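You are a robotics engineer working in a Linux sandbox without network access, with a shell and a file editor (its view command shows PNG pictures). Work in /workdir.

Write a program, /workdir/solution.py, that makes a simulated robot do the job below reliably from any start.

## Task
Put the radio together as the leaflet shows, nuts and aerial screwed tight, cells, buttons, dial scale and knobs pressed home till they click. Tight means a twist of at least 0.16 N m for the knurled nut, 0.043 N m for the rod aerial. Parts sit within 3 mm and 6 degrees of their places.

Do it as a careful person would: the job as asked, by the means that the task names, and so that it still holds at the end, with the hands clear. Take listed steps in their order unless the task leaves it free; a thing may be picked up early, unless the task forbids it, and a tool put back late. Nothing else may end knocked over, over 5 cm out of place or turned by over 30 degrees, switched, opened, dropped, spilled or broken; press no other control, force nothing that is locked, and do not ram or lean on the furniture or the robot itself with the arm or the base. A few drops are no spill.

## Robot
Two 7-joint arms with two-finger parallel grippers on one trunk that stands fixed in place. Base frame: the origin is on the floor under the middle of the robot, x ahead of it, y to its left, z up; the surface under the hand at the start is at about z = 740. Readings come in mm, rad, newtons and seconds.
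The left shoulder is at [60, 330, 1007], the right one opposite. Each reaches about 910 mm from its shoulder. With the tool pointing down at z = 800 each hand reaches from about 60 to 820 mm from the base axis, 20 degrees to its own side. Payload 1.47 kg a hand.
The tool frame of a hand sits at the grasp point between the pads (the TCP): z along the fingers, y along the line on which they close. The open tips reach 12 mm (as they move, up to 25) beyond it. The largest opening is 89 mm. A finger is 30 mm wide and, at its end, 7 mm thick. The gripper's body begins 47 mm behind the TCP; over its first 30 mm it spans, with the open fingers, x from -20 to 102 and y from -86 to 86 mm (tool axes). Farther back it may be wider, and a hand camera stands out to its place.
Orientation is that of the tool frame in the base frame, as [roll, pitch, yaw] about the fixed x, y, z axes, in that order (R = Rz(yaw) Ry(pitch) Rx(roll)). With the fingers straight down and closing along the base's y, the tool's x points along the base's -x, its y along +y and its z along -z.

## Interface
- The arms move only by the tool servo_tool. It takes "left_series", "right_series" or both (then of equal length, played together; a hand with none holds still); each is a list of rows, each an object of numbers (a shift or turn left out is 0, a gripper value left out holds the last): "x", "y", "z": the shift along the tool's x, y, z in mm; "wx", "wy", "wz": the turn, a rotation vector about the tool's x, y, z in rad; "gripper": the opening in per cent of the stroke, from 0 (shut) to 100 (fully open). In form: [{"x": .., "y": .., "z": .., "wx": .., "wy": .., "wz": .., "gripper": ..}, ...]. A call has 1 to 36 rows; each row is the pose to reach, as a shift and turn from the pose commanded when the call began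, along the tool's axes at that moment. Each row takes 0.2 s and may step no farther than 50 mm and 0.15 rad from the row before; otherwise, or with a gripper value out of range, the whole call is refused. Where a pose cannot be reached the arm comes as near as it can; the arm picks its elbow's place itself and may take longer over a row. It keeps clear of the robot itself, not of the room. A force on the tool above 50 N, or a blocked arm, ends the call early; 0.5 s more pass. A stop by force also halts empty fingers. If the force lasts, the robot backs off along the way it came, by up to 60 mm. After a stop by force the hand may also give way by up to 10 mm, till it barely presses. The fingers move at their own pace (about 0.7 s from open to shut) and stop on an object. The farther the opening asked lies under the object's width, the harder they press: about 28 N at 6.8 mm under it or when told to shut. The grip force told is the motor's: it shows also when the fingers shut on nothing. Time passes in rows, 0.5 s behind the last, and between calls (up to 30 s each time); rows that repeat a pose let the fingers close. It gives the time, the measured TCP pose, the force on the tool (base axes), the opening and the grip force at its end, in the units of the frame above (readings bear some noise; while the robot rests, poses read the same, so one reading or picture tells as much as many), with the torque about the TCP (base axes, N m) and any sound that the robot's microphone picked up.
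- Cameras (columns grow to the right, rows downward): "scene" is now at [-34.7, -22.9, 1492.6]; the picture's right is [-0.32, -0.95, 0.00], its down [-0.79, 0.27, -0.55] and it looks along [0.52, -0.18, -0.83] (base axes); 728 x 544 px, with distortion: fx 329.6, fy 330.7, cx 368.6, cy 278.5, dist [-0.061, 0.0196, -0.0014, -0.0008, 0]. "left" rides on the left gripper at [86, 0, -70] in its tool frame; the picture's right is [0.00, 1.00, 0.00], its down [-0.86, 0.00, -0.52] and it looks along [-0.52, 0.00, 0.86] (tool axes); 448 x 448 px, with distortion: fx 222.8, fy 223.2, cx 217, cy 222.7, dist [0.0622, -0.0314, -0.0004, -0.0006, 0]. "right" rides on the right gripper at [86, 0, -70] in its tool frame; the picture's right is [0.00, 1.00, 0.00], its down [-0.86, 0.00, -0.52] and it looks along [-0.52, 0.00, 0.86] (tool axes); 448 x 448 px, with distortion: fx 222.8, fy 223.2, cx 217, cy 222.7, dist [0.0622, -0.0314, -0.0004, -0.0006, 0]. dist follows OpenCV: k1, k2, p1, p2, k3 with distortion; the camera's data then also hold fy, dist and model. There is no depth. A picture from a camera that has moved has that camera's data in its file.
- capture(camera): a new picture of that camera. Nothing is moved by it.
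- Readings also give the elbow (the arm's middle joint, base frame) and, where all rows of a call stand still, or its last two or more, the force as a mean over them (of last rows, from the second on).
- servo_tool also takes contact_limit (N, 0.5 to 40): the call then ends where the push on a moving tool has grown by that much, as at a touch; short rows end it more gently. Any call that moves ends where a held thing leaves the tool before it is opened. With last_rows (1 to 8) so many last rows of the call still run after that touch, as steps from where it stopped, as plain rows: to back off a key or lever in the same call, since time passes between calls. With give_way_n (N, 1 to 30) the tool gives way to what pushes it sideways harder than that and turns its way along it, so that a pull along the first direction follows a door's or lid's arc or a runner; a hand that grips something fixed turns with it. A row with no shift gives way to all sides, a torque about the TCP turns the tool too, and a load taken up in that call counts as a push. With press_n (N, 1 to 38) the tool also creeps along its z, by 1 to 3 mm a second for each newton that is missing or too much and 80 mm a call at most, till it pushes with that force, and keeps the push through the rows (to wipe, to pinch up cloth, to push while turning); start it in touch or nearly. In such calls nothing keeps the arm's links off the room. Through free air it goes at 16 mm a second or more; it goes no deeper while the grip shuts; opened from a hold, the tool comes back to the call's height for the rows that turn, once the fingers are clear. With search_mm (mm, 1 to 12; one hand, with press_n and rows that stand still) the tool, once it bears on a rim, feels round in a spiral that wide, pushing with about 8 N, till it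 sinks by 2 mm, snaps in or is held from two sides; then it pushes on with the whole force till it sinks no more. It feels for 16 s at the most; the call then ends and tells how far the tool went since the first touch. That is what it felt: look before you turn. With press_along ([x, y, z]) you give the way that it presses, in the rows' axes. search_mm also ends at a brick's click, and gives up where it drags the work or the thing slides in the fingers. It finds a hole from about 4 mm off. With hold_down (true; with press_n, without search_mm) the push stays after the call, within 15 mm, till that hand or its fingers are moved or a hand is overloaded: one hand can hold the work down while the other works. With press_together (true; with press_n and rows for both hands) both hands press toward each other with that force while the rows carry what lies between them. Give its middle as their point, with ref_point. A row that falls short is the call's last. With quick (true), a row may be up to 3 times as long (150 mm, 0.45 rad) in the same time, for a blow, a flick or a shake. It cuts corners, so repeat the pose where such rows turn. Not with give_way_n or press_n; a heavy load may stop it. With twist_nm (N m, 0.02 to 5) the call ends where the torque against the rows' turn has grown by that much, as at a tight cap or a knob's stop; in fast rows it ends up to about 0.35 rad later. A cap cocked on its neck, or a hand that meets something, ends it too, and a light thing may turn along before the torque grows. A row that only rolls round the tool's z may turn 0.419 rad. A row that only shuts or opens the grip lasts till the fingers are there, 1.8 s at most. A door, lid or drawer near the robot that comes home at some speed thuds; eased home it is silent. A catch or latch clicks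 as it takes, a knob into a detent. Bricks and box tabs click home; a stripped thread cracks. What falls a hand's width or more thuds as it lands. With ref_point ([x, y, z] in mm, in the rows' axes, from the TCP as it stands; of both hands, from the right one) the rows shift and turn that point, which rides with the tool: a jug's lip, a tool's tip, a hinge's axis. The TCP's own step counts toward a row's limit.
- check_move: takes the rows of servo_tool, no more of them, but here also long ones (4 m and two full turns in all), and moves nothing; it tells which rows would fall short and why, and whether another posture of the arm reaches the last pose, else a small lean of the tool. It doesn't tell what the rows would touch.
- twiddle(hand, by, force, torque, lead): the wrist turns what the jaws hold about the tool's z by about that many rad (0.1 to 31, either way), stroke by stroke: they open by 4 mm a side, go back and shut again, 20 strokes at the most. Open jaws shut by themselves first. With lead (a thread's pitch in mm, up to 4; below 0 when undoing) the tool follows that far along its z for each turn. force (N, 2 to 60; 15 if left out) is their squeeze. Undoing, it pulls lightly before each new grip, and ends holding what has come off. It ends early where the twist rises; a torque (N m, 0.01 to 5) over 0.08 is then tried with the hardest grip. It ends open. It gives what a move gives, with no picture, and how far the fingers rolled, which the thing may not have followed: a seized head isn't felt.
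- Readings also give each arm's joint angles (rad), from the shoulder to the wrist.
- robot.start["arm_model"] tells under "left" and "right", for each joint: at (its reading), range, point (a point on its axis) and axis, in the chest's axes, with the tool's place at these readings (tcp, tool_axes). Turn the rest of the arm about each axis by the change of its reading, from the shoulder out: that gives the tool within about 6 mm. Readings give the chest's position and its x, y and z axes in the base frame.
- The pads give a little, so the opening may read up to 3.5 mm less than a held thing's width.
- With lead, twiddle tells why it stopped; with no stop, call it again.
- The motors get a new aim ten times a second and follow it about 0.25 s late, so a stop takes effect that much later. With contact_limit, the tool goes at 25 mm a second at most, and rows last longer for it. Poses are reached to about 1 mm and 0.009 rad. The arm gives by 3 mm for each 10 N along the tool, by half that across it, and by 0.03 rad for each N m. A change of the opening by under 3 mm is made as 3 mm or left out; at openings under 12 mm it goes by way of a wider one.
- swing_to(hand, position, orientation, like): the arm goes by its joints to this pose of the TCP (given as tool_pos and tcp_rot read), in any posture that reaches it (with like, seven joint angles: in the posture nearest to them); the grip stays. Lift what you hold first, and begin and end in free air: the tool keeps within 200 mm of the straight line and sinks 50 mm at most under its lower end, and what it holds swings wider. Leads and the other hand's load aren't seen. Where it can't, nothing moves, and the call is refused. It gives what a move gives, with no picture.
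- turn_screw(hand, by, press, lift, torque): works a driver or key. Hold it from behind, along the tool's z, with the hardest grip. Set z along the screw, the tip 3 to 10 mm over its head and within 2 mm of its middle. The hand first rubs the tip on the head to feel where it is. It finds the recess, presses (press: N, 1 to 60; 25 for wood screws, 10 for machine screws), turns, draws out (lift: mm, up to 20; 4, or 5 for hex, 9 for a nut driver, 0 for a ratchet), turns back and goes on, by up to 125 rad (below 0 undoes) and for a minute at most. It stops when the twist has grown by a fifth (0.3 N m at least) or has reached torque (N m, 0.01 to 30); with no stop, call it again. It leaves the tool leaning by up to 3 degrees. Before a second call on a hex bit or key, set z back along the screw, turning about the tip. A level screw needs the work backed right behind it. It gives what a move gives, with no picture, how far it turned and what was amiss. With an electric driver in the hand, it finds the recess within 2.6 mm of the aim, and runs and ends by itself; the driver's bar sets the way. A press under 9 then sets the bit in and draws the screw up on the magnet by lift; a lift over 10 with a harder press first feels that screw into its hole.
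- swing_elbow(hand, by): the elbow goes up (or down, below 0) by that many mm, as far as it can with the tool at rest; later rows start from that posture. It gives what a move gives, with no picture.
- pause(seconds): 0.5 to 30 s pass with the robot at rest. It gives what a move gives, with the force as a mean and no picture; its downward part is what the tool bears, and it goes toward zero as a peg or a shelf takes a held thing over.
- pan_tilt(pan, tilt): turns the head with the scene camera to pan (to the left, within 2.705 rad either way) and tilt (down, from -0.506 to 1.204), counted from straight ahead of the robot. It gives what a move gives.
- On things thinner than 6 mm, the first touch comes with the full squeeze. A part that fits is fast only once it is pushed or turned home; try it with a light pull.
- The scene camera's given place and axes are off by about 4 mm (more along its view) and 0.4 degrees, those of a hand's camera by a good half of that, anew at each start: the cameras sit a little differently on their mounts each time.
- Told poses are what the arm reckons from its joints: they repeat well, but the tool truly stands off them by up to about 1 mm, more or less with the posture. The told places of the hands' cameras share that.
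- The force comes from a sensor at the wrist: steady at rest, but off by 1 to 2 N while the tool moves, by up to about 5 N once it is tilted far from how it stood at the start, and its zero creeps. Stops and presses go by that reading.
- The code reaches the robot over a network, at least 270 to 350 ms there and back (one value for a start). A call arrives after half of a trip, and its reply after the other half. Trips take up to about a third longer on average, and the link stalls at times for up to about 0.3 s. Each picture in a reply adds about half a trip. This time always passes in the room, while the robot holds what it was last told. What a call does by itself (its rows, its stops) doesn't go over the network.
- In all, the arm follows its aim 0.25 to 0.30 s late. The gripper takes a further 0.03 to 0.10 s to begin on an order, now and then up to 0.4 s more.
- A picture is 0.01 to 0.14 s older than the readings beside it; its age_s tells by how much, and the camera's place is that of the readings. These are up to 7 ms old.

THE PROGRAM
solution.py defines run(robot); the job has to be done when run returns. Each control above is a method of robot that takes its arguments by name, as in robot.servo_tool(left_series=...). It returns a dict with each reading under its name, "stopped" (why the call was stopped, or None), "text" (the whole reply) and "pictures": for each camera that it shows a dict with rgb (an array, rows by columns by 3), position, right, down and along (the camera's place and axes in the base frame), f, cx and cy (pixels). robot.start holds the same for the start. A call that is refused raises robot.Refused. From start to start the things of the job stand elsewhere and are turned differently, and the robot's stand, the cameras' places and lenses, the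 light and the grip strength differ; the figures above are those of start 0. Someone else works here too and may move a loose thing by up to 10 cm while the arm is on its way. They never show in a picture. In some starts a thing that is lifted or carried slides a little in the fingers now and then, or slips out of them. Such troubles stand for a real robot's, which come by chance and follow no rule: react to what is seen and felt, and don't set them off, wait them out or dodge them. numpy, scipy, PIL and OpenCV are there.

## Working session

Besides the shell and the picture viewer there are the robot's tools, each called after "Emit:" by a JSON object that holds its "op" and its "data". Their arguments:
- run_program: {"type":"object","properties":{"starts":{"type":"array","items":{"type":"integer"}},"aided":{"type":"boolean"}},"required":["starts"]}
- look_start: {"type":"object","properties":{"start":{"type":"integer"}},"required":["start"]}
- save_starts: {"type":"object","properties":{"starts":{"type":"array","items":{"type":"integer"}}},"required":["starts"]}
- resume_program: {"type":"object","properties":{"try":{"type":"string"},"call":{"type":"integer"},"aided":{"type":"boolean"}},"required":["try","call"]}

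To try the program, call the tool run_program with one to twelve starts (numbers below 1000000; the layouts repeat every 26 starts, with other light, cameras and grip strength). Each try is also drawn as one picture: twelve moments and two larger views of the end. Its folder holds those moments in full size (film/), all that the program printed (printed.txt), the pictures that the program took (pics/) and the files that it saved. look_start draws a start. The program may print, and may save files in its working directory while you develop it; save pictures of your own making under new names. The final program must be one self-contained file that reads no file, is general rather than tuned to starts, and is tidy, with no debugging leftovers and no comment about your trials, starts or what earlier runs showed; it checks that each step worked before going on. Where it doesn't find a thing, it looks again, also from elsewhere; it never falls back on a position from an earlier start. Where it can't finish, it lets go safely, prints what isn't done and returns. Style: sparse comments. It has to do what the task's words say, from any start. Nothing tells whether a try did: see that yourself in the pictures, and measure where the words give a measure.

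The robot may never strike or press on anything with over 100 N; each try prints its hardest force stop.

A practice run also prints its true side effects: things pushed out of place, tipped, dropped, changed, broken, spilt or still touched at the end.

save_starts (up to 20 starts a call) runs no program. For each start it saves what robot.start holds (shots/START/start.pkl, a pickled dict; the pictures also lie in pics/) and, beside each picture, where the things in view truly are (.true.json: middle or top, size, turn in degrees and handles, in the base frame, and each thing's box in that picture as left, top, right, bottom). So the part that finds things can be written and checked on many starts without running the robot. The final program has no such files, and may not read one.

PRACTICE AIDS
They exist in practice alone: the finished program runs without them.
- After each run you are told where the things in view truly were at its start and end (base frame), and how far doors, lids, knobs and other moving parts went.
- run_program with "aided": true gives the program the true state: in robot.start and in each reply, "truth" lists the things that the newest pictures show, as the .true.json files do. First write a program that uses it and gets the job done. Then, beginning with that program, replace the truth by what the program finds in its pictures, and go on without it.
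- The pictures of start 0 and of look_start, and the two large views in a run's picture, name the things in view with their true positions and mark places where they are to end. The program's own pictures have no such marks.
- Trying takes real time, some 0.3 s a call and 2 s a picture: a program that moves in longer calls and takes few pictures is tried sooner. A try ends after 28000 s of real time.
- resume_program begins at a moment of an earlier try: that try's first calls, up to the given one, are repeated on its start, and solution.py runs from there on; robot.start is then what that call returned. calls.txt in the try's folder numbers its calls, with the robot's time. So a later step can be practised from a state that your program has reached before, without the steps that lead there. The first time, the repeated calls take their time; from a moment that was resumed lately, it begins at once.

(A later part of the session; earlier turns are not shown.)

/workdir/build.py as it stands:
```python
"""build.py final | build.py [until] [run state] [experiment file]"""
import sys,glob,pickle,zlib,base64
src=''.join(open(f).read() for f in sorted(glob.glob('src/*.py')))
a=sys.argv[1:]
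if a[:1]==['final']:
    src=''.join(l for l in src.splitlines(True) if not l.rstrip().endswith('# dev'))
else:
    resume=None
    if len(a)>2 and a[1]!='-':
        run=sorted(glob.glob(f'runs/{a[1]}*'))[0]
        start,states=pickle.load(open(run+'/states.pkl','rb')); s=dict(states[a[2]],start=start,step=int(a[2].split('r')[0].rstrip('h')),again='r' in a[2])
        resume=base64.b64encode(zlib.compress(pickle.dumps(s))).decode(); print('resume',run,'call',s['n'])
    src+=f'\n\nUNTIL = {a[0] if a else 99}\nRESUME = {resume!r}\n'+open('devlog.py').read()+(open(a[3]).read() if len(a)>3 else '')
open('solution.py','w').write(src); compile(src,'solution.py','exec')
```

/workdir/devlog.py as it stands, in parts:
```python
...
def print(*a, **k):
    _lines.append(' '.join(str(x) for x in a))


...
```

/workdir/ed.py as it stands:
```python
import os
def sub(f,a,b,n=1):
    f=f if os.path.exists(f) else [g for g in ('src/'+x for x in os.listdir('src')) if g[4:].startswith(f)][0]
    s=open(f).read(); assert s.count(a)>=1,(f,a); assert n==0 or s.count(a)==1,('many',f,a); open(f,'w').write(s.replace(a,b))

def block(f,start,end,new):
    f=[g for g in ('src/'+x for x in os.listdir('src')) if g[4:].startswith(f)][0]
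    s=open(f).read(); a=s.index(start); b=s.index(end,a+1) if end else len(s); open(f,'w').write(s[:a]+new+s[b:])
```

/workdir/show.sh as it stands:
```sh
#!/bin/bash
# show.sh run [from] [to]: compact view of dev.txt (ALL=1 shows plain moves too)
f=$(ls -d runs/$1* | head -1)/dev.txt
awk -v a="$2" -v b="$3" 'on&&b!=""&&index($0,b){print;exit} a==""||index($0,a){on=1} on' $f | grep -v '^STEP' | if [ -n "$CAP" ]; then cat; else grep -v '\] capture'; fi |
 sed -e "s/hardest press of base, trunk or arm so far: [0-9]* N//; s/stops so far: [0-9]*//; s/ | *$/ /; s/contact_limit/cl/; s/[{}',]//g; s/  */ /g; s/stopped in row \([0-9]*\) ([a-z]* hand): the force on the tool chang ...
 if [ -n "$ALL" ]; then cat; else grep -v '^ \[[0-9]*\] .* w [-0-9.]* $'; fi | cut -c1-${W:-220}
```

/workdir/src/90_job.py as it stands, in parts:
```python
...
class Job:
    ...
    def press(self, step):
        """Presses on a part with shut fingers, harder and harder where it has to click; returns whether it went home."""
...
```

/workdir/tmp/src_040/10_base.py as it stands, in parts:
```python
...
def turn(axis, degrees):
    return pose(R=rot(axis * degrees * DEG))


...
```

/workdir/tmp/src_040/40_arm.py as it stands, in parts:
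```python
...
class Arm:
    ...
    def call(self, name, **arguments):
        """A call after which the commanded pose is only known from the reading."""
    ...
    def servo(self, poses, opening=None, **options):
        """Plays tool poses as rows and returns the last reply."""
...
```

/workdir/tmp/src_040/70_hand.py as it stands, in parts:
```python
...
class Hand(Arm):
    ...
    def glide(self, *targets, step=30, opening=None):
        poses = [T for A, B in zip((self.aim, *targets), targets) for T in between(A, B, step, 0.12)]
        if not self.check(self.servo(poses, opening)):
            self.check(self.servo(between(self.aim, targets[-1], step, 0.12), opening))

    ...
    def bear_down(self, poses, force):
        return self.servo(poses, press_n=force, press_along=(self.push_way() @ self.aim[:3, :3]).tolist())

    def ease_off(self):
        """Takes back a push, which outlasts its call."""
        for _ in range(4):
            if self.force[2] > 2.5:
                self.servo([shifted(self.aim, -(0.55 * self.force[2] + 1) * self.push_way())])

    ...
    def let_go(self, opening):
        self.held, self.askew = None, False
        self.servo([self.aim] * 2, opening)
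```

Emit:
{"op": "run_program", "data": {"starts": [79,80,81,82,83,84,85,86,91]}}

```text
start 79: the program ran to its end; ended at 1546 s after 642 calls; force stops 0; side effects: none; picture: runs/042_start79/film.png
truly, at the start (base frame, mm): radio chassis middle [440.0, -455.0, 796.0], turned -162.0 degrees; transformer middle [705.0, -51.0, 751.0], turned 3.0 degrees; square speaker middle [755.0, 3.0, 750.0], turned 37.0 degrees; amplifier board middle [654.0, -113.0, 783.0], turned -90.0 degrees; tuner board middle [655.0, -189.0, 778.0], turned -90.0 degrees; ferrite rod middle [739.0, -244.0, 746.0], turned -79.0 degrees; radio cabinet middle [657.0, -698.0, 784.0], turned -41.0 degrees; control panel middle [382.0, -668.0, 750.0], turned -138.0 degrees; carrying handle middle [654.0, -407.0, 758.0], turned -94.0 degrees; radio cell middle [335.0, -75.0, 753.0], turned -140.0 degrees; radio cell middle [606.0, -231.0, 761.0], turned 173.0 degrees; radio cell middle [593.0, 103.0, 753.0], turned -7.0 degrees; knurled nut middle [704.0, -118.0, 746.0], turned 39.0 degrees; knurled nut middle [476.0, 52.0, 746.0], turned 94.0 degrees; red band button middle [330.0, -8.0, 746.0], turned 137.0 degrees; yellow band button middle [515.0, -11.0, 754.0], turned -126.0 degrees
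truly, at the end (base frame, mm): radio chassis middle [436.0, -449.0, 796.0], turned -166.0 degrees; square speaker middle [467.0, -416.0, 780.0], turned 104.0 degrees; amplifier board middle [397.0, -451.0, 786.0], turned -166.0 degrees; radio cabinet middle [436.0, -449.0, 790.0], turned -166.0 degrees; control panel middle [436.0, -449.0, 839.0], turned -166.0 degrees; carrying handle middle [436.0, -449.0, 856.0], turned 13.0 degrees; knurled nut middle [509.0, -431.0, 848.0], turned -172.0 degrees; knurled nut middle [363.0, -467.0, 848.0], turned 14.0 degrees; red band button middle [495.0, -464.0, 845.0], turned 12.0 degrees; yellow band button middle [470.0, -471.0, 845.0], turned 119.0 degrees; blue band button middle [445.0, -477.0, 845.0], turned 94.0 degrees; volume knob middle [488.0, -408.0, 847.0], turned 1.0 degrees; tuning knob middle [371.0, -436.0, 847.0], turned -16.0 degrees; dial scale middle [429.0, -422.0, 850.0], turned -167.0 degrees; rod aerial middle [400.0, -488.0, 895.0], turned -112.0 degrees; battery carton middle [455.0, 418.0, 748.0], turned -95.0 degrees
20 done;  ; real 2763 cpu 92 MB 451 calls 642 in calls 2572

start 80: the program ran to its end; ended at 1523 s after 651 calls; force stops 0; side effects: none; picture: runs/042_start80/film.png
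truly, at the start (base frame, mm): radio chassis middle [501.0, -410.0, 796.0], turned -136.0 degrees; transformer middle [425.0, -288.0, 751.0], turned -162.0 degrees; square speaker middle [738.0, 25.0, 750.0], turned 171.0 degrees; amplifier board middle [654.0, -63.0, 783.0], turned -90.0 degrees; tuner board middle [655.0, -139.0, 778.0], turned -90.0 degrees; ferrite rod middle [590.0, -97.0, 754.0], turned 123.0 degrees; radio cabinet middle [764.0, -614.0, 784.0], turned -153.0 degrees; control panel middle [515.0, -677.0, 750.0], turned -174.0 degrees; carrying handle middle [647.0, -429.0, 758.0], turned -97.0 degrees; radio cell middle [572.0, 57.0, 761.0], turned 12.0 degrees; radio cell middle [537.0, 142.0, 753.0], turned -81.0 degrees; radio cell middle [704.0, 108.0, 753.0], turned -43.0 degrees; knurled nut middle [713.0, -351.0, 746.0], turned -113.0 degrees; knurled nut middle [329.0, -208.0, 746.0], turned 90.0 degrees; red band button middle [602.0, -186.0, 754.0], turned 52.0 degrees; yellow band button middle [691.0, -239.0, 746.0], turned 46.0 degrees
truly, at the end (base frame, mm): radio chassis middle [498.0, -407.0, 796.0], turned -136.0 degrees; square speaker middle [508.0, -363.0, 780.0], turned 44.0 degrees; amplifier board middle [465.0, -428.0, 786.0], turned -136.0 degrees; radio cabinet middle [498.0, -407.0, 790.0], turned -136.0 degrees; control panel middle [498.0, -407.0, 839.0], turned -136.0 degrees; carrying handle middle [498.0, -407.0, 856.0], turned 45.0 degrees; radio cell middle [478.0, -462.0, 764.0], turned -135.0 degrees; knurled nut middle [552.0, -355.0, 848.0], turned -172.0 degrees; knurled nut middle [444.0, -460.0, 848.0], turned 34.0 degrees; red band button middle [557.0, -390.0, 845.0], turned -10.0 degrees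; blue band button middle [520.0, -426.0, 845.0], turned -169.0 degrees; volume knob middle [522.0, -345.0, 847.0], turned 47.0 degrees; tuning knob middle [436.0, -429.0, 847.0], turned -39.0 degrees; dial scale middle [479.0, -387.0, 850.0], turned -135.0 degrees; rod aerial middle [487.0, -459.0, 895.0], turned -116.0 degrees; battery carton middle [455.0, 468.0, 748.0], turned -95.0 degrees
20 done;  ; real 2688 cpu 68 MB 451 calls 651 in calls 2527

start 81: the program ran to its end; ended at 1593 s after 670 calls; force stops 0; side effects: none; picture: runs/042_start81/film.png
truly, at the start (base frame, mm): radio chassis middle [529.0, -406.0, 796.0], turned -86.0 degrees; transformer middle [701.0, -393.0, 751.0], turned -133.0 degrees; square speaker middle [551.0, 13.0, 758.0], turned -154.0 degrees; amplifier board middle [654.0, -113.0, 783.0], turned -90.0 degrees; tuner board middle [655.0, -189.0, 778.0], turned -90.0 degrees; ferrite rod middle [798.0, -28.0, 746.0], turned 81.0 degrees; radio cabinet middle [703.0, -673.0, 784.0], turned -103.0 degrees; control panel middle [386.0, -711.0, 750.0], turned 10.0 degrees; carrying handle middle [645.0, -467.0, 758.0], turned -78.0 degrees; radio cell middle [752.0, -46.0, 753.0], turned 101.0 degrees; radio cell middle [316.0, 10.0, 753.0], turned 7.0 degrees; radio cell middle [535.0, -265.0, 761.0], turned 149.0 degrees; knurled nut middle [478.0, -95.0, 754.0], turned 171.0 degrees; knurled nut middle [404.0, -195.0, 746.0], turned 49.0 degrees; red band button middle [381.0, -22.0, 746.0], turned -15.0 degrees; yellow band button middle [405.0, 37.0, 746.0], turned -32.0 degrees
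truly, at the end (base frame, mm): radio chassis middle [525.0, -403.0, 796.0], turned -87.0 degrees; square speaker middle [498.0, -366.0, 780.0], turned -177.0 degrees; radio cabinet middle [525.0, -403.0, 790.0], turned -88.0 degrees; control panel middle [525.0, -403.0, 839.0], turned -88.0 degrees; carrying handle middle [525.0, -403.0, 856.0], turned -88.0 degrees; radio cell middle [552.0, -454.0, 764.0], turned -87.0 degrees; knurled nut middle [528.0, -478.0, 848.0], turned 102.0 degrees; knurled nut middle [522.0, -328.0, 848.0], turned 15.0 degrees; red band button middle [551.0, -348.0, 845.0], turned -55.0 degrees; volume knob middle [494.0, -344.0, 847.0], turned -33.0 degrees; tuning knob middle [499.0, -464.0, 847.0], turned 11.0 degrees; dial scale middle [497.0, -404.0, 850.0], turned -87.0 degrees; rod aerial middle [556.0, -446.0, 895.0], turned -119.0 degrees; battery carton middle [455.0, 418.0, 748.0], turned -95.0 degrees; brown return box right front ear middle [438.0, 515.0, 741.0], turned to -0.0 degrees (shut 90.0, open 0.0); brown return box inner wall middle [391.0, 628.0, 741.0], turned to 0.0 degrees (shut 90.0, open 0.0)
truly, parts that move: brown return box right front ear turns from 90 (shut) to 0 (open) degrees: -0 at the start, -0 to -0 on the way, -0 at the end; brown return box inner wall turns from 90 (shut) to 0 (open) degrees: 0 at the start, 0 to 0 on the way, 0 at the end
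20 done;  ; real 2831 cpu 77 MB 452 calls 670 in calls 2652

start 82: the program ran to its end; ended at 1568 s after 679 calls; force stops 0; side effects: none; picture: runs/042_start82/film.png
truly, at the start (base frame, mm): radio chassis middle [552.0, -323.0, 796.0], turned -77.0 degrees; transformer middle [627.0, 58.0, 759.0], turned 24.0 degrees; square speaker middle [568.0, 41.0, 761.0], turned 81.0 degrees; amplifier board middle [654.0, -13.0, 783.0], turned -90.0 degrees; tuner board middle [655.0, -89.0, 778.0], turned -90.0 degrees; ferrite rod middle [505.0, 214.0, 746.0], turned 106.0 degrees; radio cabinet middle [632.0, -569.0, 784.0], turned -9.0 degrees; control panel middle [338.0, -487.0, 750.0], turned 80.0 degrees; carrying handle middle [359.0, -329.0, 758.0], turned 12.0 degrees; radio cell middle [364.0, 141.0, 753.0], turned -173.0 degrees; radio cell middle [715.0, -311.0, 753.0], turned -63.0 degrees; radio cell middle [285.0, -129.0, 753.0], turned -127.0 degrees; knurled nut middle [818.0, -60.0, 746.0], turned -162.0 degrees; knurled nut middle [772.0, -93.0, 746.0], turned 133.0 degrees; red band button middle [575.0, -120.0, 754.0], turned -179.0 degrees; yellow band button middle [285.0, 46.0, 746.0], turned -171.0 degrees
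truly, at the end (base frame, mm): radio chassis middle [552.0, -324.0, 796.0], turned -76.0 degrees; square speaker middle [518.0, -293.0, 780.0], turned 104.0 degrees; amplifier board middle [553.0, -362.0, 786.0], turned -76.0 degrees; tuner board middle [530.0, -370.0, 781.0], turned -76.0 degrees; radio cabinet middle [551.0, -324.0, 790.0], turned -76.0 degrees; control panel middle [551.0, -324.0, 839.0], turned -76.0 degrees; carrying handle middle [552.0, -324.0, 856.0], turned -76.0 degrees; radio cell middle [589.0, -369.0, 764.0], turned -76.0 degrees; knurled nut middle [570.0, -397.0, 848.0], turned -53.0 degrees; knurled nut middle [533.0, -251.0, 848.0], turned -101.0 degrees; red band button middle [566.0, -265.0, 845.0], turned 138.0 degrees; yellow band button middle [573.0, -290.0, 845.0], turned 138.0 degrees; blue band button middle [579.0, -315.0, 845.0], turned -99.0 degrees; volume knob middle [509.0, -273.0, 847.0], turned -160.0 degrees; tuning knob middle [539.0, -389.0, 847.0], turned -47.0 degrees; dial scale middle [524.0, -331.0, 850.0], turned -76.0 degrees
20 done; cell: the fingers found 0.0 mm, not the cell ; real 2712 cpu 81 MB 451 calls 679 in calls 2539

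start 83: the program ran to its end; ended at 1655 s after 744 calls; force stops 0; side effects: none; picture: runs/042_start83/film.png
truly, at the start (base frame, mm): radio chassis middle [419.0, -288.0, 796.0], turned -67.0 degrees; transformer middle [732.0, 83.0, 751.0], turned 26.0 degrees; square speaker middle [360.0, 96.0, 750.0], turned -112.0 degrees; amplifier board middle [654.0, -13.0, 783.0], turned -90.0 degrees; tuner board middle [655.0, -89.0, 778.0], turned -90.0 degrees; ferrite rod middle [804.0, 28.0, 746.0], turned -160.0 degrees; radio cabinet middle [703.0, -617.0, 784.0], turned 100.0 degrees; control panel middle [431.0, -552.0, 750.0], turned -156.0 degrees; carrying handle middle [645.0, -295.0, 758.0], turned -90.0 degrees; radio cell middle [529.0, -120.0, 761.0], turned -35.0 degrees; radio cell middle [700.0, -281.0, 753.0], turned -56.0 degrees; radio cell middle [376.0, -142.0, 753.0], turned 52.0 degrees; knurled nut middle [364.0, -74.0, 746.0], turned 111.0 degrees; knurled nut middle [320.0, -127.0, 746.0], turned 157.0 degrees; red band button middle [460.0, 113.0, 754.0], turned -85.0 degrees; yellow band button middle [538.0, -344.0, 746.0], turned -47.0 degrees
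truly, at the end (base frame, mm): radio chassis middle [415.0, -284.0, 796.0], turned -68.0 degrees; radio cabinet middle [415.0, -284.0, 790.0], turned -68.0 degrees; control panel middle [416.0, -283.0, 839.0], turned -68.0 degrees; carrying handle middle [415.0, -284.0, 856.0], turned 112.0 degrees; knurled nut middle [443.0, -353.0, 848.0], turned 46.0 degrees; knurled nut middle [387.0, -214.0, 848.0], turned 129.0 degrees; red band button middle [422.0, -223.0, 845.0], turned -109.0 degrees; yellow band button middle [432.0, -247.0, 845.0], turned -14.0 degrees; blue band button middle [442.0, -271.0, 845.0], turned -153.0 degrees; volume knob middle [367.0, -238.0, 847.0], turned -41.0 degrees; tuning knob middle [412.0, -350.0, 847.0], turned -57.0 degrees; dial scale middle [390.0, -294.0, 850.0], turned -68.0 degrees; rod aerial middle [459.0, -313.0, 895.0], turned -117.0 degrees; battery carton middle [455.0, 518.0, 748.0], turned -95.0 degrees; brown return box right front ear middle [438.0, 615.0, 741.0], turned to -0.0 degrees (shut 90.0, open 0.0); earphone case middle [580.0, 513.0, 750.0], turned -90.0 degrees
truly, parts that move: brown return box right front ear turns from 90 (shut) to 0 (open) degrees: -0 at the start, -0 to -0 on the way, -0 at the end
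20 done; nut: the nut is not home ; real 3031 cpu 87 MB 452 calls 744 in calls 2839

start 84: the program ran to its end; ended at 1673 s after 759 calls; force stops 0; side effects: none; picture: runs/042_start84/film.png
truly, at the start (base frame, mm): radio chassis middle [537.0, -304.0, 796.0], turned -84.0 degrees; transformer middle [765.0, 36.0, 751.0], turned 123.0 degrees; square speaker middle [591.0, -129.0, 761.0], turned -171.0 degrees; amplifier board middle [654.0, -13.0, 783.0], turned -90.0 degrees; tuner board middle [655.0, -89.0, 778.0], turned -90.0 degrees; ferrite rod middle [411.0, -3.0, 749.0], turned 30.0 degrees; radio cabinet middle [722.0, -603.0, 784.0], turned 86.0 degrees; control panel middle [466.0, -537.0, 750.0], turned 15.0 degrees; carrying handle middle [664.0, -340.0, 758.0], turned 73.0 degrees; radio cell middle [828.0, 43.0, 753.0], turned -83.0 degrees; radio cell middle [421.0, 170.0, 753.0], turned -74.0 degrees; radio cell middle [393.0, 62.0, 753.0], turned 172.0 degrees; knurled nut middle [586.0, -42.0, 754.0], turned 101.0 degrees; knurled nut middle [324.0, -200.0, 746.0], turned -97.0 degrees; red band button middle [658.0, 185.0, 746.0], turned -40.0 degrees; yellow band button middle [481.0, -128.0, 754.0], turned 13.0 degrees
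truly, at the end (base frame, mm): radio chassis middle [534.0, -304.0, 796.0], turned -85.0 degrees; radio cabinet middle [534.0, -304.0, 790.0], turned -86.0 degrees; control panel middle [534.0, -304.0, 839.0], turned -85.0 degrees; carrying handle middle [535.0, -304.0, 856.0], turned -85.0 degrees; knurled nut middle [541.0, -379.0, 848.0], turned 63.0 degrees; knurled nut middle [528.0, -229.0, 848.0], turned -122.0 degrees; red band button middle [558.0, -248.0, 845.0], turned -99.0 degrees; yellow band button middle [560.0, -274.0, 845.0], turned -6.0 degrees; volume knob middle [501.0, -247.0, 847.0], turned 151.0 degrees; tuning knob middle [511.0, -366.0, 847.0], turned -145.0 degrees; dial scale middle [506.0, -306.0, 850.0], turned -85.0 degrees; rod aerial middle [566.0, -346.0, 895.0], turned -95.0 degrees; battery carton middle [455.0, 518.0, 748.0], turned -95.0 degrees; brown return box right front ear middle [438.0, 615.0, 741.0], turned to -0.0 degrees (shut 90.0, open 0.0); earphone case middle [580.0, 513.0, 750.0], turned -90.0 degrees; brown return box right side middle [528.0, 615.0, 741.0], turned to 0.0 degrees (shut 90.0, open 0.0)
truly, parts that move: brown return box right front ear turns from 90 (shut) to 0 (open) degrees: -0 at the start, -0 to -0 on the way, -0 at the end; brown return box right side turns from 90 (shut) to 0 (open) degrees: 0 at the start, 0 to 0 on the way, 0 at the end
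20 done; cell: the cell has slipped out of the right hand / cell: the cell has slipped out of the right hand ; real 2907 cpu 80 MB 451 calls 759 in calls 2742

start 85: the program ran to its end; ended at 1584 s after 687 calls; force stops 0; side effects: none; picture: runs/042_start85/film.png
truly, at the start (base frame, mm): radio chassis middle [443.0, -304.0, 796.0], turned 95.0 degrees; transformer middle [620.0, -26.0, 759.0], turned 87.0 degrees; square speaker middle [757.0, 74.0, 750.0], turned -121.0 degrees; amplifier board middle [654.0, -13.0, 783.0], turned -90.0 degrees; tuner board middle [655.0, -89.0, 778.0], turned -90.0 degrees; ferrite rod middle [534.0, 65.0, 754.0], turned -90.0 degrees; radio cabinet middle [699.0, -600.0, 784.0], turned 120.0 degrees; control panel middle [464.0, -510.0, 750.0], turned -49.0 degrees; carrying handle middle [659.0, -283.0, 758.0], turned -143.0 degrees; radio cell middle [623.0, 65.0, 761.0], turned 42.0 degrees; radio cell middle [560.0, 181.0, 753.0], turned 162.0 degrees; radio cell middle [595.0, -158.0, 761.0], turned -24.0 degrees; knurled nut middle [401.0, -143.0, 746.0], turned -88.0 degrees; knurled nut middle [323.0, -12.0, 746.0], turned -177.0 degrees; red band button middle [488.0, -48.0, 754.0], turned -55.0 degrees; yellow band button middle [439.0, 38.0, 748.0], turned -91.0 degrees
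truly, at the end (base frame, mm): radio chassis middle [445.0, -306.0, 796.0], turned 96.0 degrees; radio cabinet middle [445.0, -306.0, 790.0], turned 96.0 degrees; control panel middle [445.0, -306.0, 839.0], turned 96.0 degrees; carrying handle middle [445.0, -306.0, 856.0], turned 96.0 degrees; knurled nut middle [452.0, -380.0, 848.0], turned -123.0 degrees; knurled nut middle [438.0, -231.0, 848.0], turned 138.0 degrees; red band button middle [421.0, -362.0, 845.0], turned -87.0 degrees; yellow band button middle [419.0, -337.0, 845.0], turned -4.0 degrees; blue band button middle [416.0, -311.0, 845.0], turned 132.0 degrees; volume knob middle [479.0, -363.0, 847.0], turned 94.0 degrees; tuning knob middle [467.0, -243.0, 847.0], turned -130.0 degrees; dial scale middle [473.0, -303.0, 850.0], turned 96.0 degrees; rod aerial middle [412.0, -265.0, 895.0], turned -85.0 degrees; battery carton middle [455.0, 518.0, 748.0], turned -95.0 degrees; brown return box right front ear middle [438.0, 615.0, 741.0], turned to -0.0 degrees (shut 90.0, open 0.0); earphone case middle [580.0, 513.0, 750.0], turned -90.0 degrees
truly, parts that move: brown return box right front ear turns from 90 (shut) to 0 (open) degrees: -0 at the start, -0 to -0 on the way, -0 at the end
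20 done;  ; real 2798 cpu 92 MB 451 calls 687 in calls 2606

start 86: the program ran to its end; ended at 1645 s after 708 calls; force stops 0; side effects: none; picture: runs/042_start86/film.png
truly, at the start (base frame, mm): radio chassis middle [366.0, -276.0, 796.0], turned 145.0 degrees; transformer middle [426.0, 193.0, 751.0], turned -157.0 degrees; square speaker middle [672.0, 170.0, 750.0], turned -15.0 degrees; amplifier board middle [654.0, -13.0, 783.0], turned -90.0 degrees; tuner board middle [655.0, -89.0, 778.0], turned -90.0 degrees; ferrite rod middle [479.0, 41.0, 755.0], turned 17.0 degrees; radio cabinet middle [631.0, -578.0, 784.0], turned 12.0 degrees; control panel middle [426.0, -573.0, 750.0], turned 118.0 degrees; carrying handle middle [488.0, -419.0, 758.0], turned -19.0 degrees; radio cell middle [582.0, 31.0, 761.0], turned 93.0 degrees; radio cell middle [382.0, -137.0, 753.0], turned 90.0 degrees; radio cell middle [680.0, -306.0, 753.0], turned -100.0 degrees; knurled nut middle [579.0, -269.0, 746.0], turned 10.0 degrees; knurled nut middle [486.0, 90.0, 754.0], turned 145.0 degrees; red band button middle [561.0, 168.0, 746.0], turned -105.0 degrees; yellow band button middle [660.0, -208.0, 746.0], turned 10.0 degrees
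truly, at the end (base frame, mm): radio chassis middle [368.0, -273.0, 796.0], turned 138.0 degrees; radio cabinet middle [368.0, -273.0, 790.0], turned 138.0 degrees; control panel middle [369.0, -273.0, 839.0], turned 138.0 degrees; carrying handle middle [368.0, -273.0, 856.0], turned -42.0 degrees; knurled nut middle [424.0, -323.0, 848.0], turned -16.0 degrees; knurled nut middle [312.0, -223.0, 848.0], turned 107.0 degrees; red band button middle [390.0, -331.0, 845.0], turned -100.0 degrees; yellow band button middle [370.0, -314.0, 845.0], turned 5.0 degrees; blue band button middle [351.0, -296.0, 845.0], turned 82.0 degrees; volume knob middle [432.0, -292.0, 847.0], turned -84.0 degrees; tuning knob middle [342.0, -212.0, 847.0], turned -27.0 degrees; dial scale middle [387.0, -252.0, 850.0], turned 138.0 degrees; rod aerial middle [317.0, -266.0, 895.0], turned -81.0 degrees; battery carton middle [455.0, 518.0, 748.0], turned -95.0 degrees; earphone case middle [580.0, 513.0, 750.0], turned -90.0 degrees
20 done;  ; real 2988 cpu 96 MB 452 calls 708 in calls 2777

start 91: the program ran to its end; ended at 1746 s after 752 calls; force stops 0; side effects: none; picture: runs/042_start91/film.png
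truly, at the start (base frame, mm): radio chassis middle [504.0, -333.0, 796.0], turned -158.0 degrees; transformer middle [445.0, 79.0, 751.0], turned -34.0 degrees; square speaker middle [434.0, -92.0, 750.0], turned -22.0 degrees; amplifier board middle [704.0, -63.0, 783.0], turned -90.0 degrees; tuner board middle [705.0, -139.0, 778.0], turned -90.0 degrees; ferrite rod middle [619.0, 149.0, 746.0], turned 96.0 degrees; radio cabinet middle [757.0, -619.0, 784.0], turned 21.0 degrees; control panel middle [522.0, -613.0, 750.0], turned -154.0 degrees; carrying handle middle [696.0, -332.0, 758.0], turned -100.0 degrees; radio cell middle [532.0, -186.0, 761.0], turned 132.0 degrees; radio cell middle [832.0, 15.0, 753.0], turned 74.0 degrees; radio cell middle [750.0, 90.0, 753.0], turned 8.0 degrees; knurled nut middle [661.0, -161.0, 754.0], turned 84.0 degrees; knurled nut middle [519.0, -481.0, 746.0], turned -146.0 degrees; red band button middle [626.0, -198.0, 754.0], turned 106.0 degrees; yellow band button middle [706.0, 33.0, 754.0], turned -13.0 degrees
truly, at the end (base frame, mm): radio chassis middle [499.0, -333.0, 796.0], turned -159.0 degrees; radio cabinet middle [499.0, -333.0, 790.0], turned -159.0 degrees; control panel middle [498.0, -333.0, 839.0], turned -159.0 degrees; carrying handle middle [498.0, -333.0, 856.0], turned -159.0 degrees; knurled nut middle [429.0, -361.0, 848.0], turned 59.0 degrees; knurled nut middle [569.0, -306.0, 848.0], turned -135.0 degrees; yellow band button middle [535.0, -350.0, 845.0], turned -99.0 degrees; volume knob middle [544.0, -285.0, 847.0], turned 3.0 degrees; tuning knob middle [432.0, -329.0, 847.0], turned 116.0 degrees; dial scale middle [488.0, -307.0, 850.0], turned -159.0 degrees; rod aerial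 middle [468.0, -376.0, 895.0], turned -106.0 degrees; battery carton middle [505.0, 468.0, 748.0], turned -95.0 degrees; brown return box right front ear middle [488.0, 565.0, 741.0], turned to -0.0 degrees (shut 90.0, open 0.0); brown return box inner wall middle [440.0, 678.0, 741.0], turned to 0.0 degrees (shut 90.0, open 0.0); brown return box wall top middle [465.0, 678.0, 741.0], turned to -0.0 degrees (shut 90.0, open 0.0); brown return box right side middle [578.0, 565.0, 741.0], turned to 0.0 degrees (shut 90.0, open 0.0)
truly, parts that move: brown return box right front ear turns from 90 (shut) to 0 (open) degrees: -0 at the start, -0 to -0 on the way, -0 at the end; brown return box inner wall turns from 90 (shut) to 0 (open) degrees: 0 at the start, 0 to 0 on the way, 0 at the end; brown return box wall top turns from 90 (shut) to 0 (open) degrees: -0 at the start, -0 to -0 on the way, -0 at the end; brown return box right side turns from 90 (shut) to 0 (open) degrees: 0 at the start, 0 to 0 on the way, 0 at the end
20 done; amplifier: the amplifier has slipped out of the right hand / amplifier: the amplifier has slipped out of the right hand / dial scale: the dial scale has slipped out of the right hand ; real 3004 cpu 84 MB 451 calls 752 in calls 2838
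```

```bash
cd /workdir; W=170 ./show.sh 042_start83 "=== 11" "=== 13" | head -70; grep -B12 -A8 "fingers found" runs/042_start82/dev.txt | grep -v "\] capture" | cut -c1-120
```

```text
=== 11 nut at call 371
 locate nut True 0.81 [320.08 -126.86 746.55] moved [0.62 0.83 0.] tilt 0.0 
 load kept 0.62 [-0.03 0.03 -0.03 -0.02 0.11 -0.]
 radio 0.67 [0.08 -0.03 -0.11 1.34]
 load kept 0.62 [0.03 -0.01 0.03 -0.05 0.08 -0.]
 radio 0.66 [-0.07 -0.4 0.23 -0.81]
 at entry 0 0 [-0.59 -0.26 -0.29 2.27 1.37 -1.54]
 [392] 707.2 servo r 5 cl: 5 [388.4 -217.6 882.8] F [-0.6 -0.6 -0.9] w 22.0 TOUCH 5
 [393] 708.5 servo r 3 cl: 5 [388.8 -217.5 882.8] F [-0.3 -0.2 -1.1] w 22.0 TOUCH 3
 down 4.3 [-0.25 0.02 4.31 2.27 1.37 -1.54] [-0.3 -0.2 -1.1]
 load kept 0.62 [0.01 -0. 0.01 -0.03 0.08 0.]
 radio 0.66 [0.26 0.18 -0.05 -1.71]
 at entry 1.2 0 [0.2 0.63 0.08 -1.05 -4.64 0.16]
 [399] 716.2 servo r 5 cl: 5 [390.3 -217.5 883.5] F [-0.7 -0.4 -0.2] w 22.0 TOUCH 4
 [400] 717.6 servo r 4 cl: 5 [390.2 -217.4 883.5] F [-1.0 -0.1 -0.3] w 22.0 TOUCH 3
 down 5.0 [0.22 0.95 4.98 -3.05 -4.64 0.17] [-1. -0.1 -0.3]
 load kept 0.64 [-0.04 0.01 -0.03 0.01 0.05 -0.]
 radio 0.66 [0.1 -0.06 -0.06 -0.13]
 at entry -1.2 0 [-0.41 -1.24 0.16 -0.59 7.33 0.31]
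 [406] 724.7 servo r 5 cl: 5 [387.9 -218.0 878.3] F [-0.5 -0.3 -0.1] w 22.0 TOUCH 5
 down -0.1 [-0.22 -1.55 -0.14 -0.59 6.33 0.31] [-0.5 -0.3 -0.1]
 [407] 785.6 twidd r by: 30 lead: 1.0 torque: 0.16 [388.8 -217.1 874.9] F [-0.3 -0.3 -1.2] w 32.8 fingers rolled: 18.675 | strokes: 7
 [408] 853.9 twidd r by: 30 lead: 1.0 torque: 0.16 [388.3 -216.8 871.5] F [-0.5 -0.3 -1.3] w 33.5 fingers rolled: 19.373 | strokes: 7
 [409] 873.2 twidd r by: 30 lead: 1.0 torque: 0.16 [388.3 -216.5 871.3] F [-0.5 -0.2 -1.5] w 32.4 fingers rolled: 0.035 | strokes: 2 | stopped: the twist at the wrist ros
 twist 0.16 38.1
 twist 0.17 38.1
 twist 0.19 38.1
 twist 0.18 38.1
 twist 0.15 38.1
 twist 0.2 38.1
 twist 0.14 38.1
 twist 0.15 38.1
 twist 0.09 38.1
 twist 0.01 38.1
 twist 0.04 38.1
 twist 0.07 38.1
nut: the nut is not home
 locate nut False
 locate nut False
 locate nut False
 locate nut True 0.39 [388.29 -217.63 844.98] moved [0.33 -0.52 -3.88] tilt 0.0 BARE
 [471] 982.8 twidd r by: 30 lead: 1.0 torque: 0.16 [388.0 -217.7 868.9] F [-0.7 -0.4 -0.9] w 33.5 fingers rolled: 0.017 | strokes: 2 | stopped: the twist at the wrist ros
 twist 0.16 38.1
 twist 0.22 38.1
=== 12 nut at call 480
 locate nut True 0.78 [364.42 -73.85 746.55] moved [0.37 0.91 0.] tilt 0.0 
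 load kept 0.63 [-0.02 -0.06 -0.02 -0.01 0.09 0.]
 radio 0.67 [-1.29 0.85 -0.31 -2.12]
 load kept 0.65 [0.01 -0.01 0.01 -0.02 0.04 -0.]
 radio 0.63 [0.16 -0.29 -0.01 -0.49]
 at entry 0 0 [0.46 -0.09 -0.31 -1.99 -0.26 1.5]
 [500] 1023.7 servo r 5 cl: 5 [446.7 -354.6 882.5] F [-1.1 -0.6 -1.1] w 21.6 TOUCH 4
 [501] 1025.2 servo r 4 cl: 5 [446.8 -354.6 882.4] F [-0.8 -0.4 -1.4] w 21.6 TOUCH 3
 down 4.6 [-0.37 0.25 4.59 -1.99 -0.26 1.5] [-0.8 -0.4 -1.4]
 load kept 0.61 [0.03 -0.04 0.02 -0.06 -0.09 -0.]
 radio 0.63 [0.09 -0.16 -0.04 1.33]
 at entry 1.2 0 [0.72 0.81 -0.44 -1.48 0.31 0.17]
 [506] 1030.9 servo r 5 cl: 5 [447.8 -355.4 882.6] F [-0.9 -0.6 -1.4] w 21.6 TOUCH 5
 [507] 1032.5 servo r 4 cl: 5 [448.8 -355.1 882.7] F [-0.7 -0.6 -1.0] w 21.6 TOUCH 3
 down 4.9 [0.71 1.79 4.86 -1.48 0.31 0.17] [-0.7 -0.6 -1.]
 load kept 0.50 [0.06 0.01 0.05 -0.06 -0.12 -0.]
 radio 0.63 [-0.06 -0.04 -0.05 -0.3]
 at entry -1.2 0 [-1.23 -0.91 -0.15 -1.86 0.52 0.48]
 [513] 1039.9 servo r 5 cl: 5 [445.6 -354.7 878.0] F [-0.5 -0.7 -0.4] w 21.6 TOUCH 5
 down 0.1 [-0.88 -0.85 0.15 2.97 -1.12 0.48] [-0.5 -0.7 -0.4]
 [514] 1099.3 twidd r by: 30 lead: 1.0 torque: 0.16 [444.7 -353.8 875.6] F [-0.4 -1.0 -1.1] w 32.4 fingers rolled: 18.326 | strokes: 7
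 [515] 1167.7 twidd r by: 30 lead: 1.0 torque: 0.16 [443.1 -354.6 871.7] F [-0.5 -0.8 -0.9] w 32.4 fingers rolled: 18.85 | strokes: 7
 [516] 1189.2 twidd r by: 30 lead: 1.0 torque: 0.16 [442.8 -354.6 871.6] F [-0.6 -0.8 -1.0] w 32.4 fingers rolled: 0.541 | strokes: 2 | stopped: the twist at the wrist ro
 twist 0.2 37.7
 twist 0.19 37.7
    [188] 356.2 swing r    [250.5, -178.5, 900.3] F [0.1, -0.2, 0.0] w 43.5 
    [189] 357.3 servo r 1   [239.3, -187.7, 892.0] F [0.3, 0.0, 0.2] w 43.5 
    [191] 359.3 swing r    [281.7, -131.7, 869.7] F [0.2, -0.5, 0.4] w 43.5 
    [192] 360.6 servo r 2   [281.1, -132.5, 821.8] F [-0.4, -0.4, -0.1] w 43.5 
  locate cell True 0.81 [ 284.39 -129.55  752.44] moved [ 0.05 -1.79  0.  ] tilt 0.0 
    [194] 362.4 servo r 1  g43 [284.4, -130.1, 802.1] F [-0.2, -0.5, 0.1] w 43.5 
    [195] 364.5 servo r 6 {'contact_limit': 5}  [284.3, -129.3, 774.6] F [0.1, -0.4, 0.3] w 43.5 
    [196] 366.2 servo r 2  g0 [284.1, -129.5, 774.5] F [0.1, -0.4, 0.4] w 0.0 
    [197] 367.6 servo r 1  g43 [284.1, -129.5, 774.5] F [0.0, -0.4, 0.4] w 43.2 
    [198] 368.7 servo r 1   [284.3, -129.9, 802.7] F [0.1, -0.4, 0.3] w 43.2 
cell: the fingers found 0.0 mm, not the cell
    [199] 370.6 servo r 4   [290.0, -126.1, 923.8] F [0.1, -0.2, -0.1] w 43.2 
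  locate cell True 0.81 [ 259.68 -208.33  752.44] moved [-24.71 -78.78   2.44] tilt 0.0 
    [201] 374.9 swing r    [315.0, -147.8, 869.8] F [-0.3, -0.3, 0.1] w 43.2 
    [202] 376.0 servo r 1   [314.5, -148.0, 846.5] F [0.0, -0.1, 0.1] w 43.2 
    [204] 378.1 servo r 3   [273.2, -209.9, 821.6] F [-0.1, -0.3, 0.3] w 43.2 
```

```bash
cd /workdir && for f in runs/036*/dev.txt runs/038*/dev.txt runs/04[02]*/dev.txt; do awk -v f=$f 'BEGIN{printf "%s ", substr(f,6,11)} /^=== /{k=$3; if(k=="nut"||k=="aerial")printf "| "} /^  twist/{printf "%s ",substr($2,2)} END{print ""}' $f; done; ALL=1 W=130 ./show.sh 042_start83 "[409]" "[430]" | grep -v twist; grep -h "grasp_force\|grip force" runs/042_start83/calls.txt | head -2
```

```text
036_start35 | .15 .19 .2 .2 .28 | .18 .19 .2 .22 | .07 
036_start36 | .18 .24 | .19 .22 | .07 
036_start37 | .16 .18 .2 .23 | .19 .2 .26 | .05 .06 .07 
036_start38 | .15 .2 .21 | .2 .19 .22 | .06 .07 
036_start42 | .16 .17 .19 .21 | .21 | .06 .07 
036_start48 | .15 .19 .23 | .21 | .06 .07 
036_start49 | .19 .23 | .18 .18 .23 | .08 
036_start50 | .2 .21 | .17 .2 .23 | .07 
036_start53 | .18 .24 | .17 .24 | .06 .08 
038_start52 | .19 .21 | .15 .16 .12 .05 .07 .08 .17 .2 .21 | .05 .01 .07 
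038_start66 | .18 .21 | .16 .17 .17 .21 | .06 .07 
038_start67 | .16 .16 .17 .25 | .16 .13 .2 .22 | .05 .08 
038_start69 | .18 .22 | .12 .08 .06 .03 .09 .16 .09 .2 .22 | .04 .05 .05 .07 
038_start70 
038_start71 | .26 | .18 .23 | .07 
038_start72 | .16 .19 .2 .2 .22 | .18 .2 .22 | .06 .08 
038_start73 | .14 .16 .18 .2 .2 .27 | .15 .17 .18 .22 | .06 .07 
038_start77 | .18 .18 .21 | .17 .17 .2 .22 | .07 
040_start61 | .16 .18 .2 .25 | .19 .24 | .07 
040_start62 | .18 .23 | .19 .18 .19 .19 .23 | .06 .07 
040_start63 
040_start64 | .18 .19 .19 .24 | .2 .23 | .07 
040_start68 | .19 .18 .21 | .15 .18 .23 | .06 .07 
040_start74 | .18 .22 | .18 .19 .22 | .06 .06 .08 
040_start75 | .12 .12 .07 .04 .13 .17 .21 | .18 .19 .24 | .06 .08 
040_start76 | .21 | .19 .19 .21 | .06 .07 
040_start78 | .16 .21 | .19 .16 .15 .11 .09 .09 .15 .22 | .08 
042_start79 | .17 .18 .22 | .2 .25 | .07 
042_start80 | .19 .2 .21 | .19 .2 .22 | .06 .07 
042_start81 | .15 .13 .11 .04 .09 .14 .18 .24 | .23 | .05 .07 
042_start82 | .17 .21 | .22 | .07 
042_start83 | .16 .17 .19 .18 .15 .2 .14 .15 .09 .01 .04 .07 .16 .22 | .2 .19 .24 | .07 
042_start84 | .21 | .2 .23 | .07 
042_start85 | .18 .19 .22 | .21 | .06 .07 
042_start86 | .18 .18 .23 | .09 .23 | .06 .07 
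042_start91 | .17 .19 .23 | .18 .23 | .06 .07 
 [409] 873.2 twidd r by: 30 lead: 1.0 torque: 0.16 [388.3 -216.5 871.3] F [-0.5 -0.2 -1.5] w 32.4 fingers rolled: 0.035 | strokes:
 [410] 874.6 pause r seconds: 0.5 [388.3 -216.5 871.3] F [-0.3 -0.2 -1.4] w 32.4 
 [411] 875.9 pause r seconds: 0.5 [388.3 -216.5 871.3] F [-0.4 -0.4 -1.4] w 32.4 
 [412] 877.2 pause r seconds: 0.5 [388.3 -216.5 871.3] F [-0.5 -0.3 -1.6] w 32.4 
 [413] 878.8 servo r 3 g0 [388.3 -216.5 871.3] F [-0.4 -0.3 -1.3] w 21.2 
 [414] 880.3 servo r 3 press_n: 9 [388.2 -216.5 870.9] F [-1.9 -1.1 11.4] w 21.2 
 [415] 881.7 servo r 3 press_n: 9 [388.3 -216.5 870.8] F [-0.6 -1.1 9.2] w 21.6 
 [416] 883.2 servo r 3 press_n: 9 [388.3 -216.4 870.6] F [-0.5 -1.4 8.9] w 21.6 
 [417] 884.7 servo r 3 press_n: 9 [388.4 -216.3 870.5] F [-1.2 -1.0 9.5] w 21.6 
 [418] 886.1 servo r 3 press_n: 9 [388.3 -216.3 870.3] F [-0.7 -0.8 9.5] w 21.6 
 [419] 887.5 servo r 3 press_n: 9 [388.4 -216.3 869.9] F [0.1 -1.0 8.6] w 22.0 
 [420] 889.0 servo r 3 press_n: 9 [388.3 -216.3 869.5] F [-0.3 -1.3 9.1] w 22.0 
 [421] 890.4 servo r 3 press_n: 9 [388.2 -216.3 869.2] F [0.3 1.4 8.4] w 22.0 
 [422] 891.9 servo r 3 press_n: 9 [388.2 -216.4 868.6] F [0.8 1.9 7.9] w 22.0 
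 [423] 893.5 servo r 3 press_n: 9 [388.0 -216.2 868.2] F [0.4 1.6 8.2] w 21.6 
 [424] 894.9 servo r 3 press_n: 9 [387.9 -216.1 867.7] F [0.0 1.1 8.6] w 21.6 
 [425] 896.4 servo r 3 press_n: 9 [387.8 -216.1 867.1] F [0.2 1.4 8.5] w 21.2 
 [426] 897.4 servo r 1 [387.1 -216.3 867.2] F [1.2 1.7 0.1] w 21.2 
 [427] 899.4 servo r 2 g27 [386.5 -217.2 866.3] F [-0.5 -0.6 -0.6] w 27.4 
 [428] 900.8 servo r 3 [386.1 -217.2 896.3] F [-0.5 -0.4 -1.5] w 27.4 
nut: the nut is not home
 [429] 902.0 servo r 1 [385.7 -217.6 929.0] F [-0.5 -0.1 -1.5] w 27.4 
 [430] 903.6 swing r [396.1 -218.1 1021.2] F [-0.4 -0.2 -1.5] w 27.4 
```

```bash
cd /workdir && python3 - <<'E'
from ed import *
block('90',"        rest = np.median([hand.call('pause'","    def press(self, step):",'''        start = hand.aim
        for _ in range(3):
            if step.turned > 20 and self.tighten(step, 1.2 * twist + 0.01):
                return True
            hand.let_go(step.width + 10)
            hand.glide(start)
        return False

    def tighten(self, step, twist):
        """Grips and turns a part till the wrist feels that twist; bearing down keeps the radio from turning along."""
        hand, felt = self.right, 0
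        rest = np.median([hand.call('pause', seconds=0.5)['right_wrist_torque'][2] for _ in range(3)])
        hand.servo([hand.aim] * 3, 0)
        for _ in range(10):
            if felt < twist and hand.width > step.width / 2:
                felt = hand.bear_down([hand.aim @ turn(Z, angle) for angle in (0, 1.5, 3)], 9)['right_wrist_torque'][2] - rest
                print('  twist', round(felt, 3), round(step.turned, 1))  # dev
        hand.ease_off()
        return felt >= twist

''')
E
grep -n "def screw" -A32 src/90_job.py; python3 build.py 13 042_start83 11
```

```text
511:    def screw(self, step):
512-        """Runs the held part down its thread and tightens it; returns whether it took the twist."""
513-        hand, (lead, twist) = self.right, THREADS[step.kind]
514-        hand.held, stops = None, 0
515-        for _ in range(6):
516-            reply = hand.call('twiddle', hand='right', by=30, lead=lead, torque=twist)
517-            step.turned, stops = step.turned + abs(reply['fingers rolled']), stops + bool(reply['stopped'])
518-            if reply['stopped'] and (hand.width < step.width / 2 or step.turned > 28 or stops > 2):
519-                break
520-        start = hand.aim
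521-        for _ in range(3):
522-            if step.turned > 20 and self.tighten(step, 1.2 * twist + 0.01):
523-                return True
524-            hand.let_go(step.width + 10)
525-            hand.glide(start)
526-        return False
527-
528-    def tighten(self, step, twist):
529-        """Grips and turns a part till the wrist feels that twist; bearing down keeps the radio from turning along."""
530-        hand, felt = self.right, 0
531-        rest = np.median([hand.call('pause', seconds=0.5)['right_wrist_torque'][2] for _ in range(3)])
532-        hand.servo([hand.aim] * 3, 0)
533-        for _ in range(10):
534-            if felt < twist and hand.width > step.width / 2:
535-                felt = hand.bear_down([hand.aim @ turn(Z, angle) for angle in (0, 1.5, 3)], 9)['right_wrist_torque'][2] - rest
536-                print('  twist', round(felt, 3), round(step.turned, 1))  # dev
537-        hand.ease_off()
538-        return felt >= twist
539-
540-    def press(self, step):
541-        """Presses on a part with shut fingers, harder and harder where it has to click; returns whether it went home."""
542-        hand, thing, base, clicks = self.right, step.thing, self.world.first(step.base), self.right.clicks
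543-        hand.open_to(0)
resume runs/042_start83 call 371
```

```bash
cd /workdir && python3 - <<'E'
from ed import *
sub('90','''        start = hand.aim
        for _ in range(3):
            if step.turned > 20 and self.tighten(step, 1.2 * twist + 0.01):
''','''        if step.turned < 20:
            return False
        start = hand.aim
        for _ in range(3):
            if self.tighten(step, 1.2 * twist + 0.01):
''')
E
cat > tmp/x_tight.py <<'E'

_tighten, _n = Job.tighten, [0]
def _t(self, step, twist):
    _n[0] += 1
    return _tighten(self, step, twist if _n[0] % 2 == 0 else 0.33)
Job.tighten = _t
E
python3 build.py 13 042_start83 11 tmp/x_tight.py
```

```text
resume runs/042_start83 call 371
```

Emit:
{"op": "resume_program", "data": {"try": "042_start83", "call": 371, "aided": true}}

```text
start 83: the program ran to its end; ended at 1099 s after 101 calls; force stops 0; side effects: none; picture: runs/043_start83/film.png
truly, at the start (base frame, mm): radio chassis middle [419.0, -288.0, 796.0], turned -67.0 degrees; transformer middle [732.0, 83.0, 751.0], turned 26.0 degrees; square speaker middle [360.0, 96.0, 750.0], turned -112.0 degrees; amplifier board middle [654.0, -13.0, 783.0], turned -90.0 degrees; tuner board middle [655.0, -89.0, 778.0], turned -90.0 degrees; ferrite rod middle [804.0, 28.0, 746.0], turned -160.0 degrees; radio cabinet middle [703.0, -617.0, 784.0], turned 100.0 degrees; control panel middle [431.0, -552.0, 750.0], turned -156.0 degrees; carrying handle middle [645.0, -295.0, 758.0], turned -90.0 degrees; radio cell middle [529.0, -120.0, 761.0], turned -35.0 degrees; radio cell middle [700.0, -281.0, 753.0], turned -56.0 degrees; radio cell middle [376.0, -142.0, 753.0], turned 52.0 degrees; knurled nut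 middle [364.0, -74.0, 746.0], turned 111.0 degrees; knurled nut middle [320.0, -127.0, 746.0], turned 157.0 degrees; red band button middle [460.0, 113.0, 754.0], turned -85.0 degrees; yellow band button middle [538.0, -344.0, 746.0], turned -47.0 degrees
truly, at the end (base frame, mm): radio chassis middle [414.0, -287.0, 796.0], turned -70.0 degrees; transformer middle [401.0, -247.0, 762.0], turned -70.0 degrees; square speaker middle [378.0, -260.0, 780.0], turned 20.0 degrees; amplifier board middle [420.0, -325.0, 786.0], turned -70.0 degrees; tuner board middle [398.0, -335.0, 781.0], turned -70.0 degrees; ferrite rod middle [438.0, -278.0, 797.0], turned -70.0 degrees; radio cabinet middle [415.0, -286.0, 790.0], turned -70.0 degrees; control panel middle [415.0, -286.0, 839.0], turned -70.0 degrees; carrying handle middle [414.0, -286.0, 856.0], turned 110.0 degrees; radio cell middle [438.0, -278.0, 764.0], turned -69.0 degrees; radio cell middle [456.0, -328.0, 764.0], turned -70.0 degrees; radio cell middle [419.0, -228.0, 764.0], turned -70.0 degrees; knurled nut middle [440.0, -357.0, 848.0], turned 44.0 degrees; knurled nut middle [388.0, -216.0, 848.0], turned 114.0 degrees; red band button middle [461.0, 113.0, 754.0], turned -85.0 degrees; yellow band button middle [538.0, -344.0, 746.0], turned -47.0 degrees
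2 done;  ; real 980 cpu 3 MB 147 calls 472 in calls 978
```

```bash
cd /workdir && ALL=1 W=110 ./show.sh 043_start83 | grep -A60 "twidd.*stopped" | grep "twist \|g[0-9]\|twidd" | cut -c1-100 | awk '/^ twist/{printf "%s ",$2; next}{print "\n"$0}' | grep -v '^$'
```

```text
(no output)
```

```bash
cd /workdir && ALL=1 W=150 ./show.sh 043_start83 | grep "^ twist \|g[0-9]\|twidd" | cut -c1-140 | awk '/^ twist/{printf "%s ",$2; next}{print "\n"$0}' | grep -v '^$'
```

```text
 [372] 680.7 servo r 1 g40 [418.7 -285.0 920.3] F [-0.4 -0.2 -1.0] w 40.0 
 [379] 689.6 servo r 1 g40 [320.5 -126.3 798.8] F [-0.4 -0.1 -1.0] w 40.0 
 [381] 693.1 servo r 2 g0 [319.9 -126.9 770.8] F [-0.3 -0.4 -1.0] w 22.0 
 [393] 768.5 twidd r by: 30 lead: 1.0 torque: 0.16 [388.6 -217.1 875.9] F [-0.2 -0.2 -1.2] w 32.8 fingers rolled: 19.373 | strokes: 7
 [394] 843.0 twidd r by: 30 lead: 1.0 torque: 0.16 [389.6 -216.6 873.6] F [-0.6 -0.3 -1.3] w 32.4 fingers rolled: 17.802 | strokes: 8 | stop
 [398] 848.6 servo r 3 g0 [389.6 -216.6 873.6] F [-0.5 -0.3 -1.3] w 21.2 
0.18 0.23 0.25 0.21 0.19 0.19 0.14 0.11 0.09 0.06 
 [410] 865.6 servo r 2 g32 [387.6 -217.5 869.1] F [-0.7 0.0 -1.3] w 31.7 
 [415] 873.1 servo r 3 g0 [388.9 -216.4 872.7] F [-0.3 -0.2 -1.2] w 21.6 
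0.09 0.15 0.23 
 [420] 879.8 servo r 2 g27 [388.5 -216.9 871.8] F [-0.5 -0.1 -1.2] w 26.6 
 [422] 882.6 servo r 1 g40 [389.2 -216.9 902.1] F [-0.4 -0.2 -1.3] w 39.6 
 [429] 892.7 servo r 1 g40 [364.9 -73.6 798.3] F [-0.8 -0.2 -1.4] w 39.6 
 [431] 896.6 servo r 2 g0 [364.8 -74.1 770.4] F [-0.5 -0.3 -1.3] w 21.2 
 [442] 969.9 twidd r by: 30 lead: 1.0 torque: 0.16 [443.7 -355.5 876.2] F [-0.6 -0.4 -1.1] w 32.4 fingers rolled: 18.326 | strokes: 7
 [443] 1037.5 twidd r by: 30 lead: 1.0 torque: 0.16 [442.6 -357.3 872.6] F [-0.6 -0.7 -1.0] w 32.4 fingers rolled: 18.85 | strokes: 7
 [444] 1058.4 twidd r by: 30 lead: 1.0 torque: 0.16 [442.9 -356.8 872.5] F [-0.7 -0.6 -1.1] w 32.4 fingers rolled: 0.541 | strokes: 2 | stop
 [448] 1064.1 servo r 3 g0 [442.9 -356.8 872.5] F [-0.8 -0.7 -1.2] w 21.2 
0.19 0.22 0.23 0.26 0.21 0.22 0.15 0.15 0.12 0.12 
 [460] 1081.2 servo r 2 g32 [441.2 -356.7 868.2] F [-0.5 -2.3 -1.1] w 31.7 
 [465] 1088.7 servo r 3 g0 [441.8 -356.1 870.8] F [-0.8 -0.6 -1.0] w 22.0 
0.04 0.07 0.13 0.21 
 [471] 1097.0 servo r 2 g27 [440.5 -356.5 868.9] F [-0.3 -0.5 -1.1] w 26.3 
```

```bash
cd /workdir && python3 build.py && cp -r src tmp/src_044
```

```text
(no output)
```

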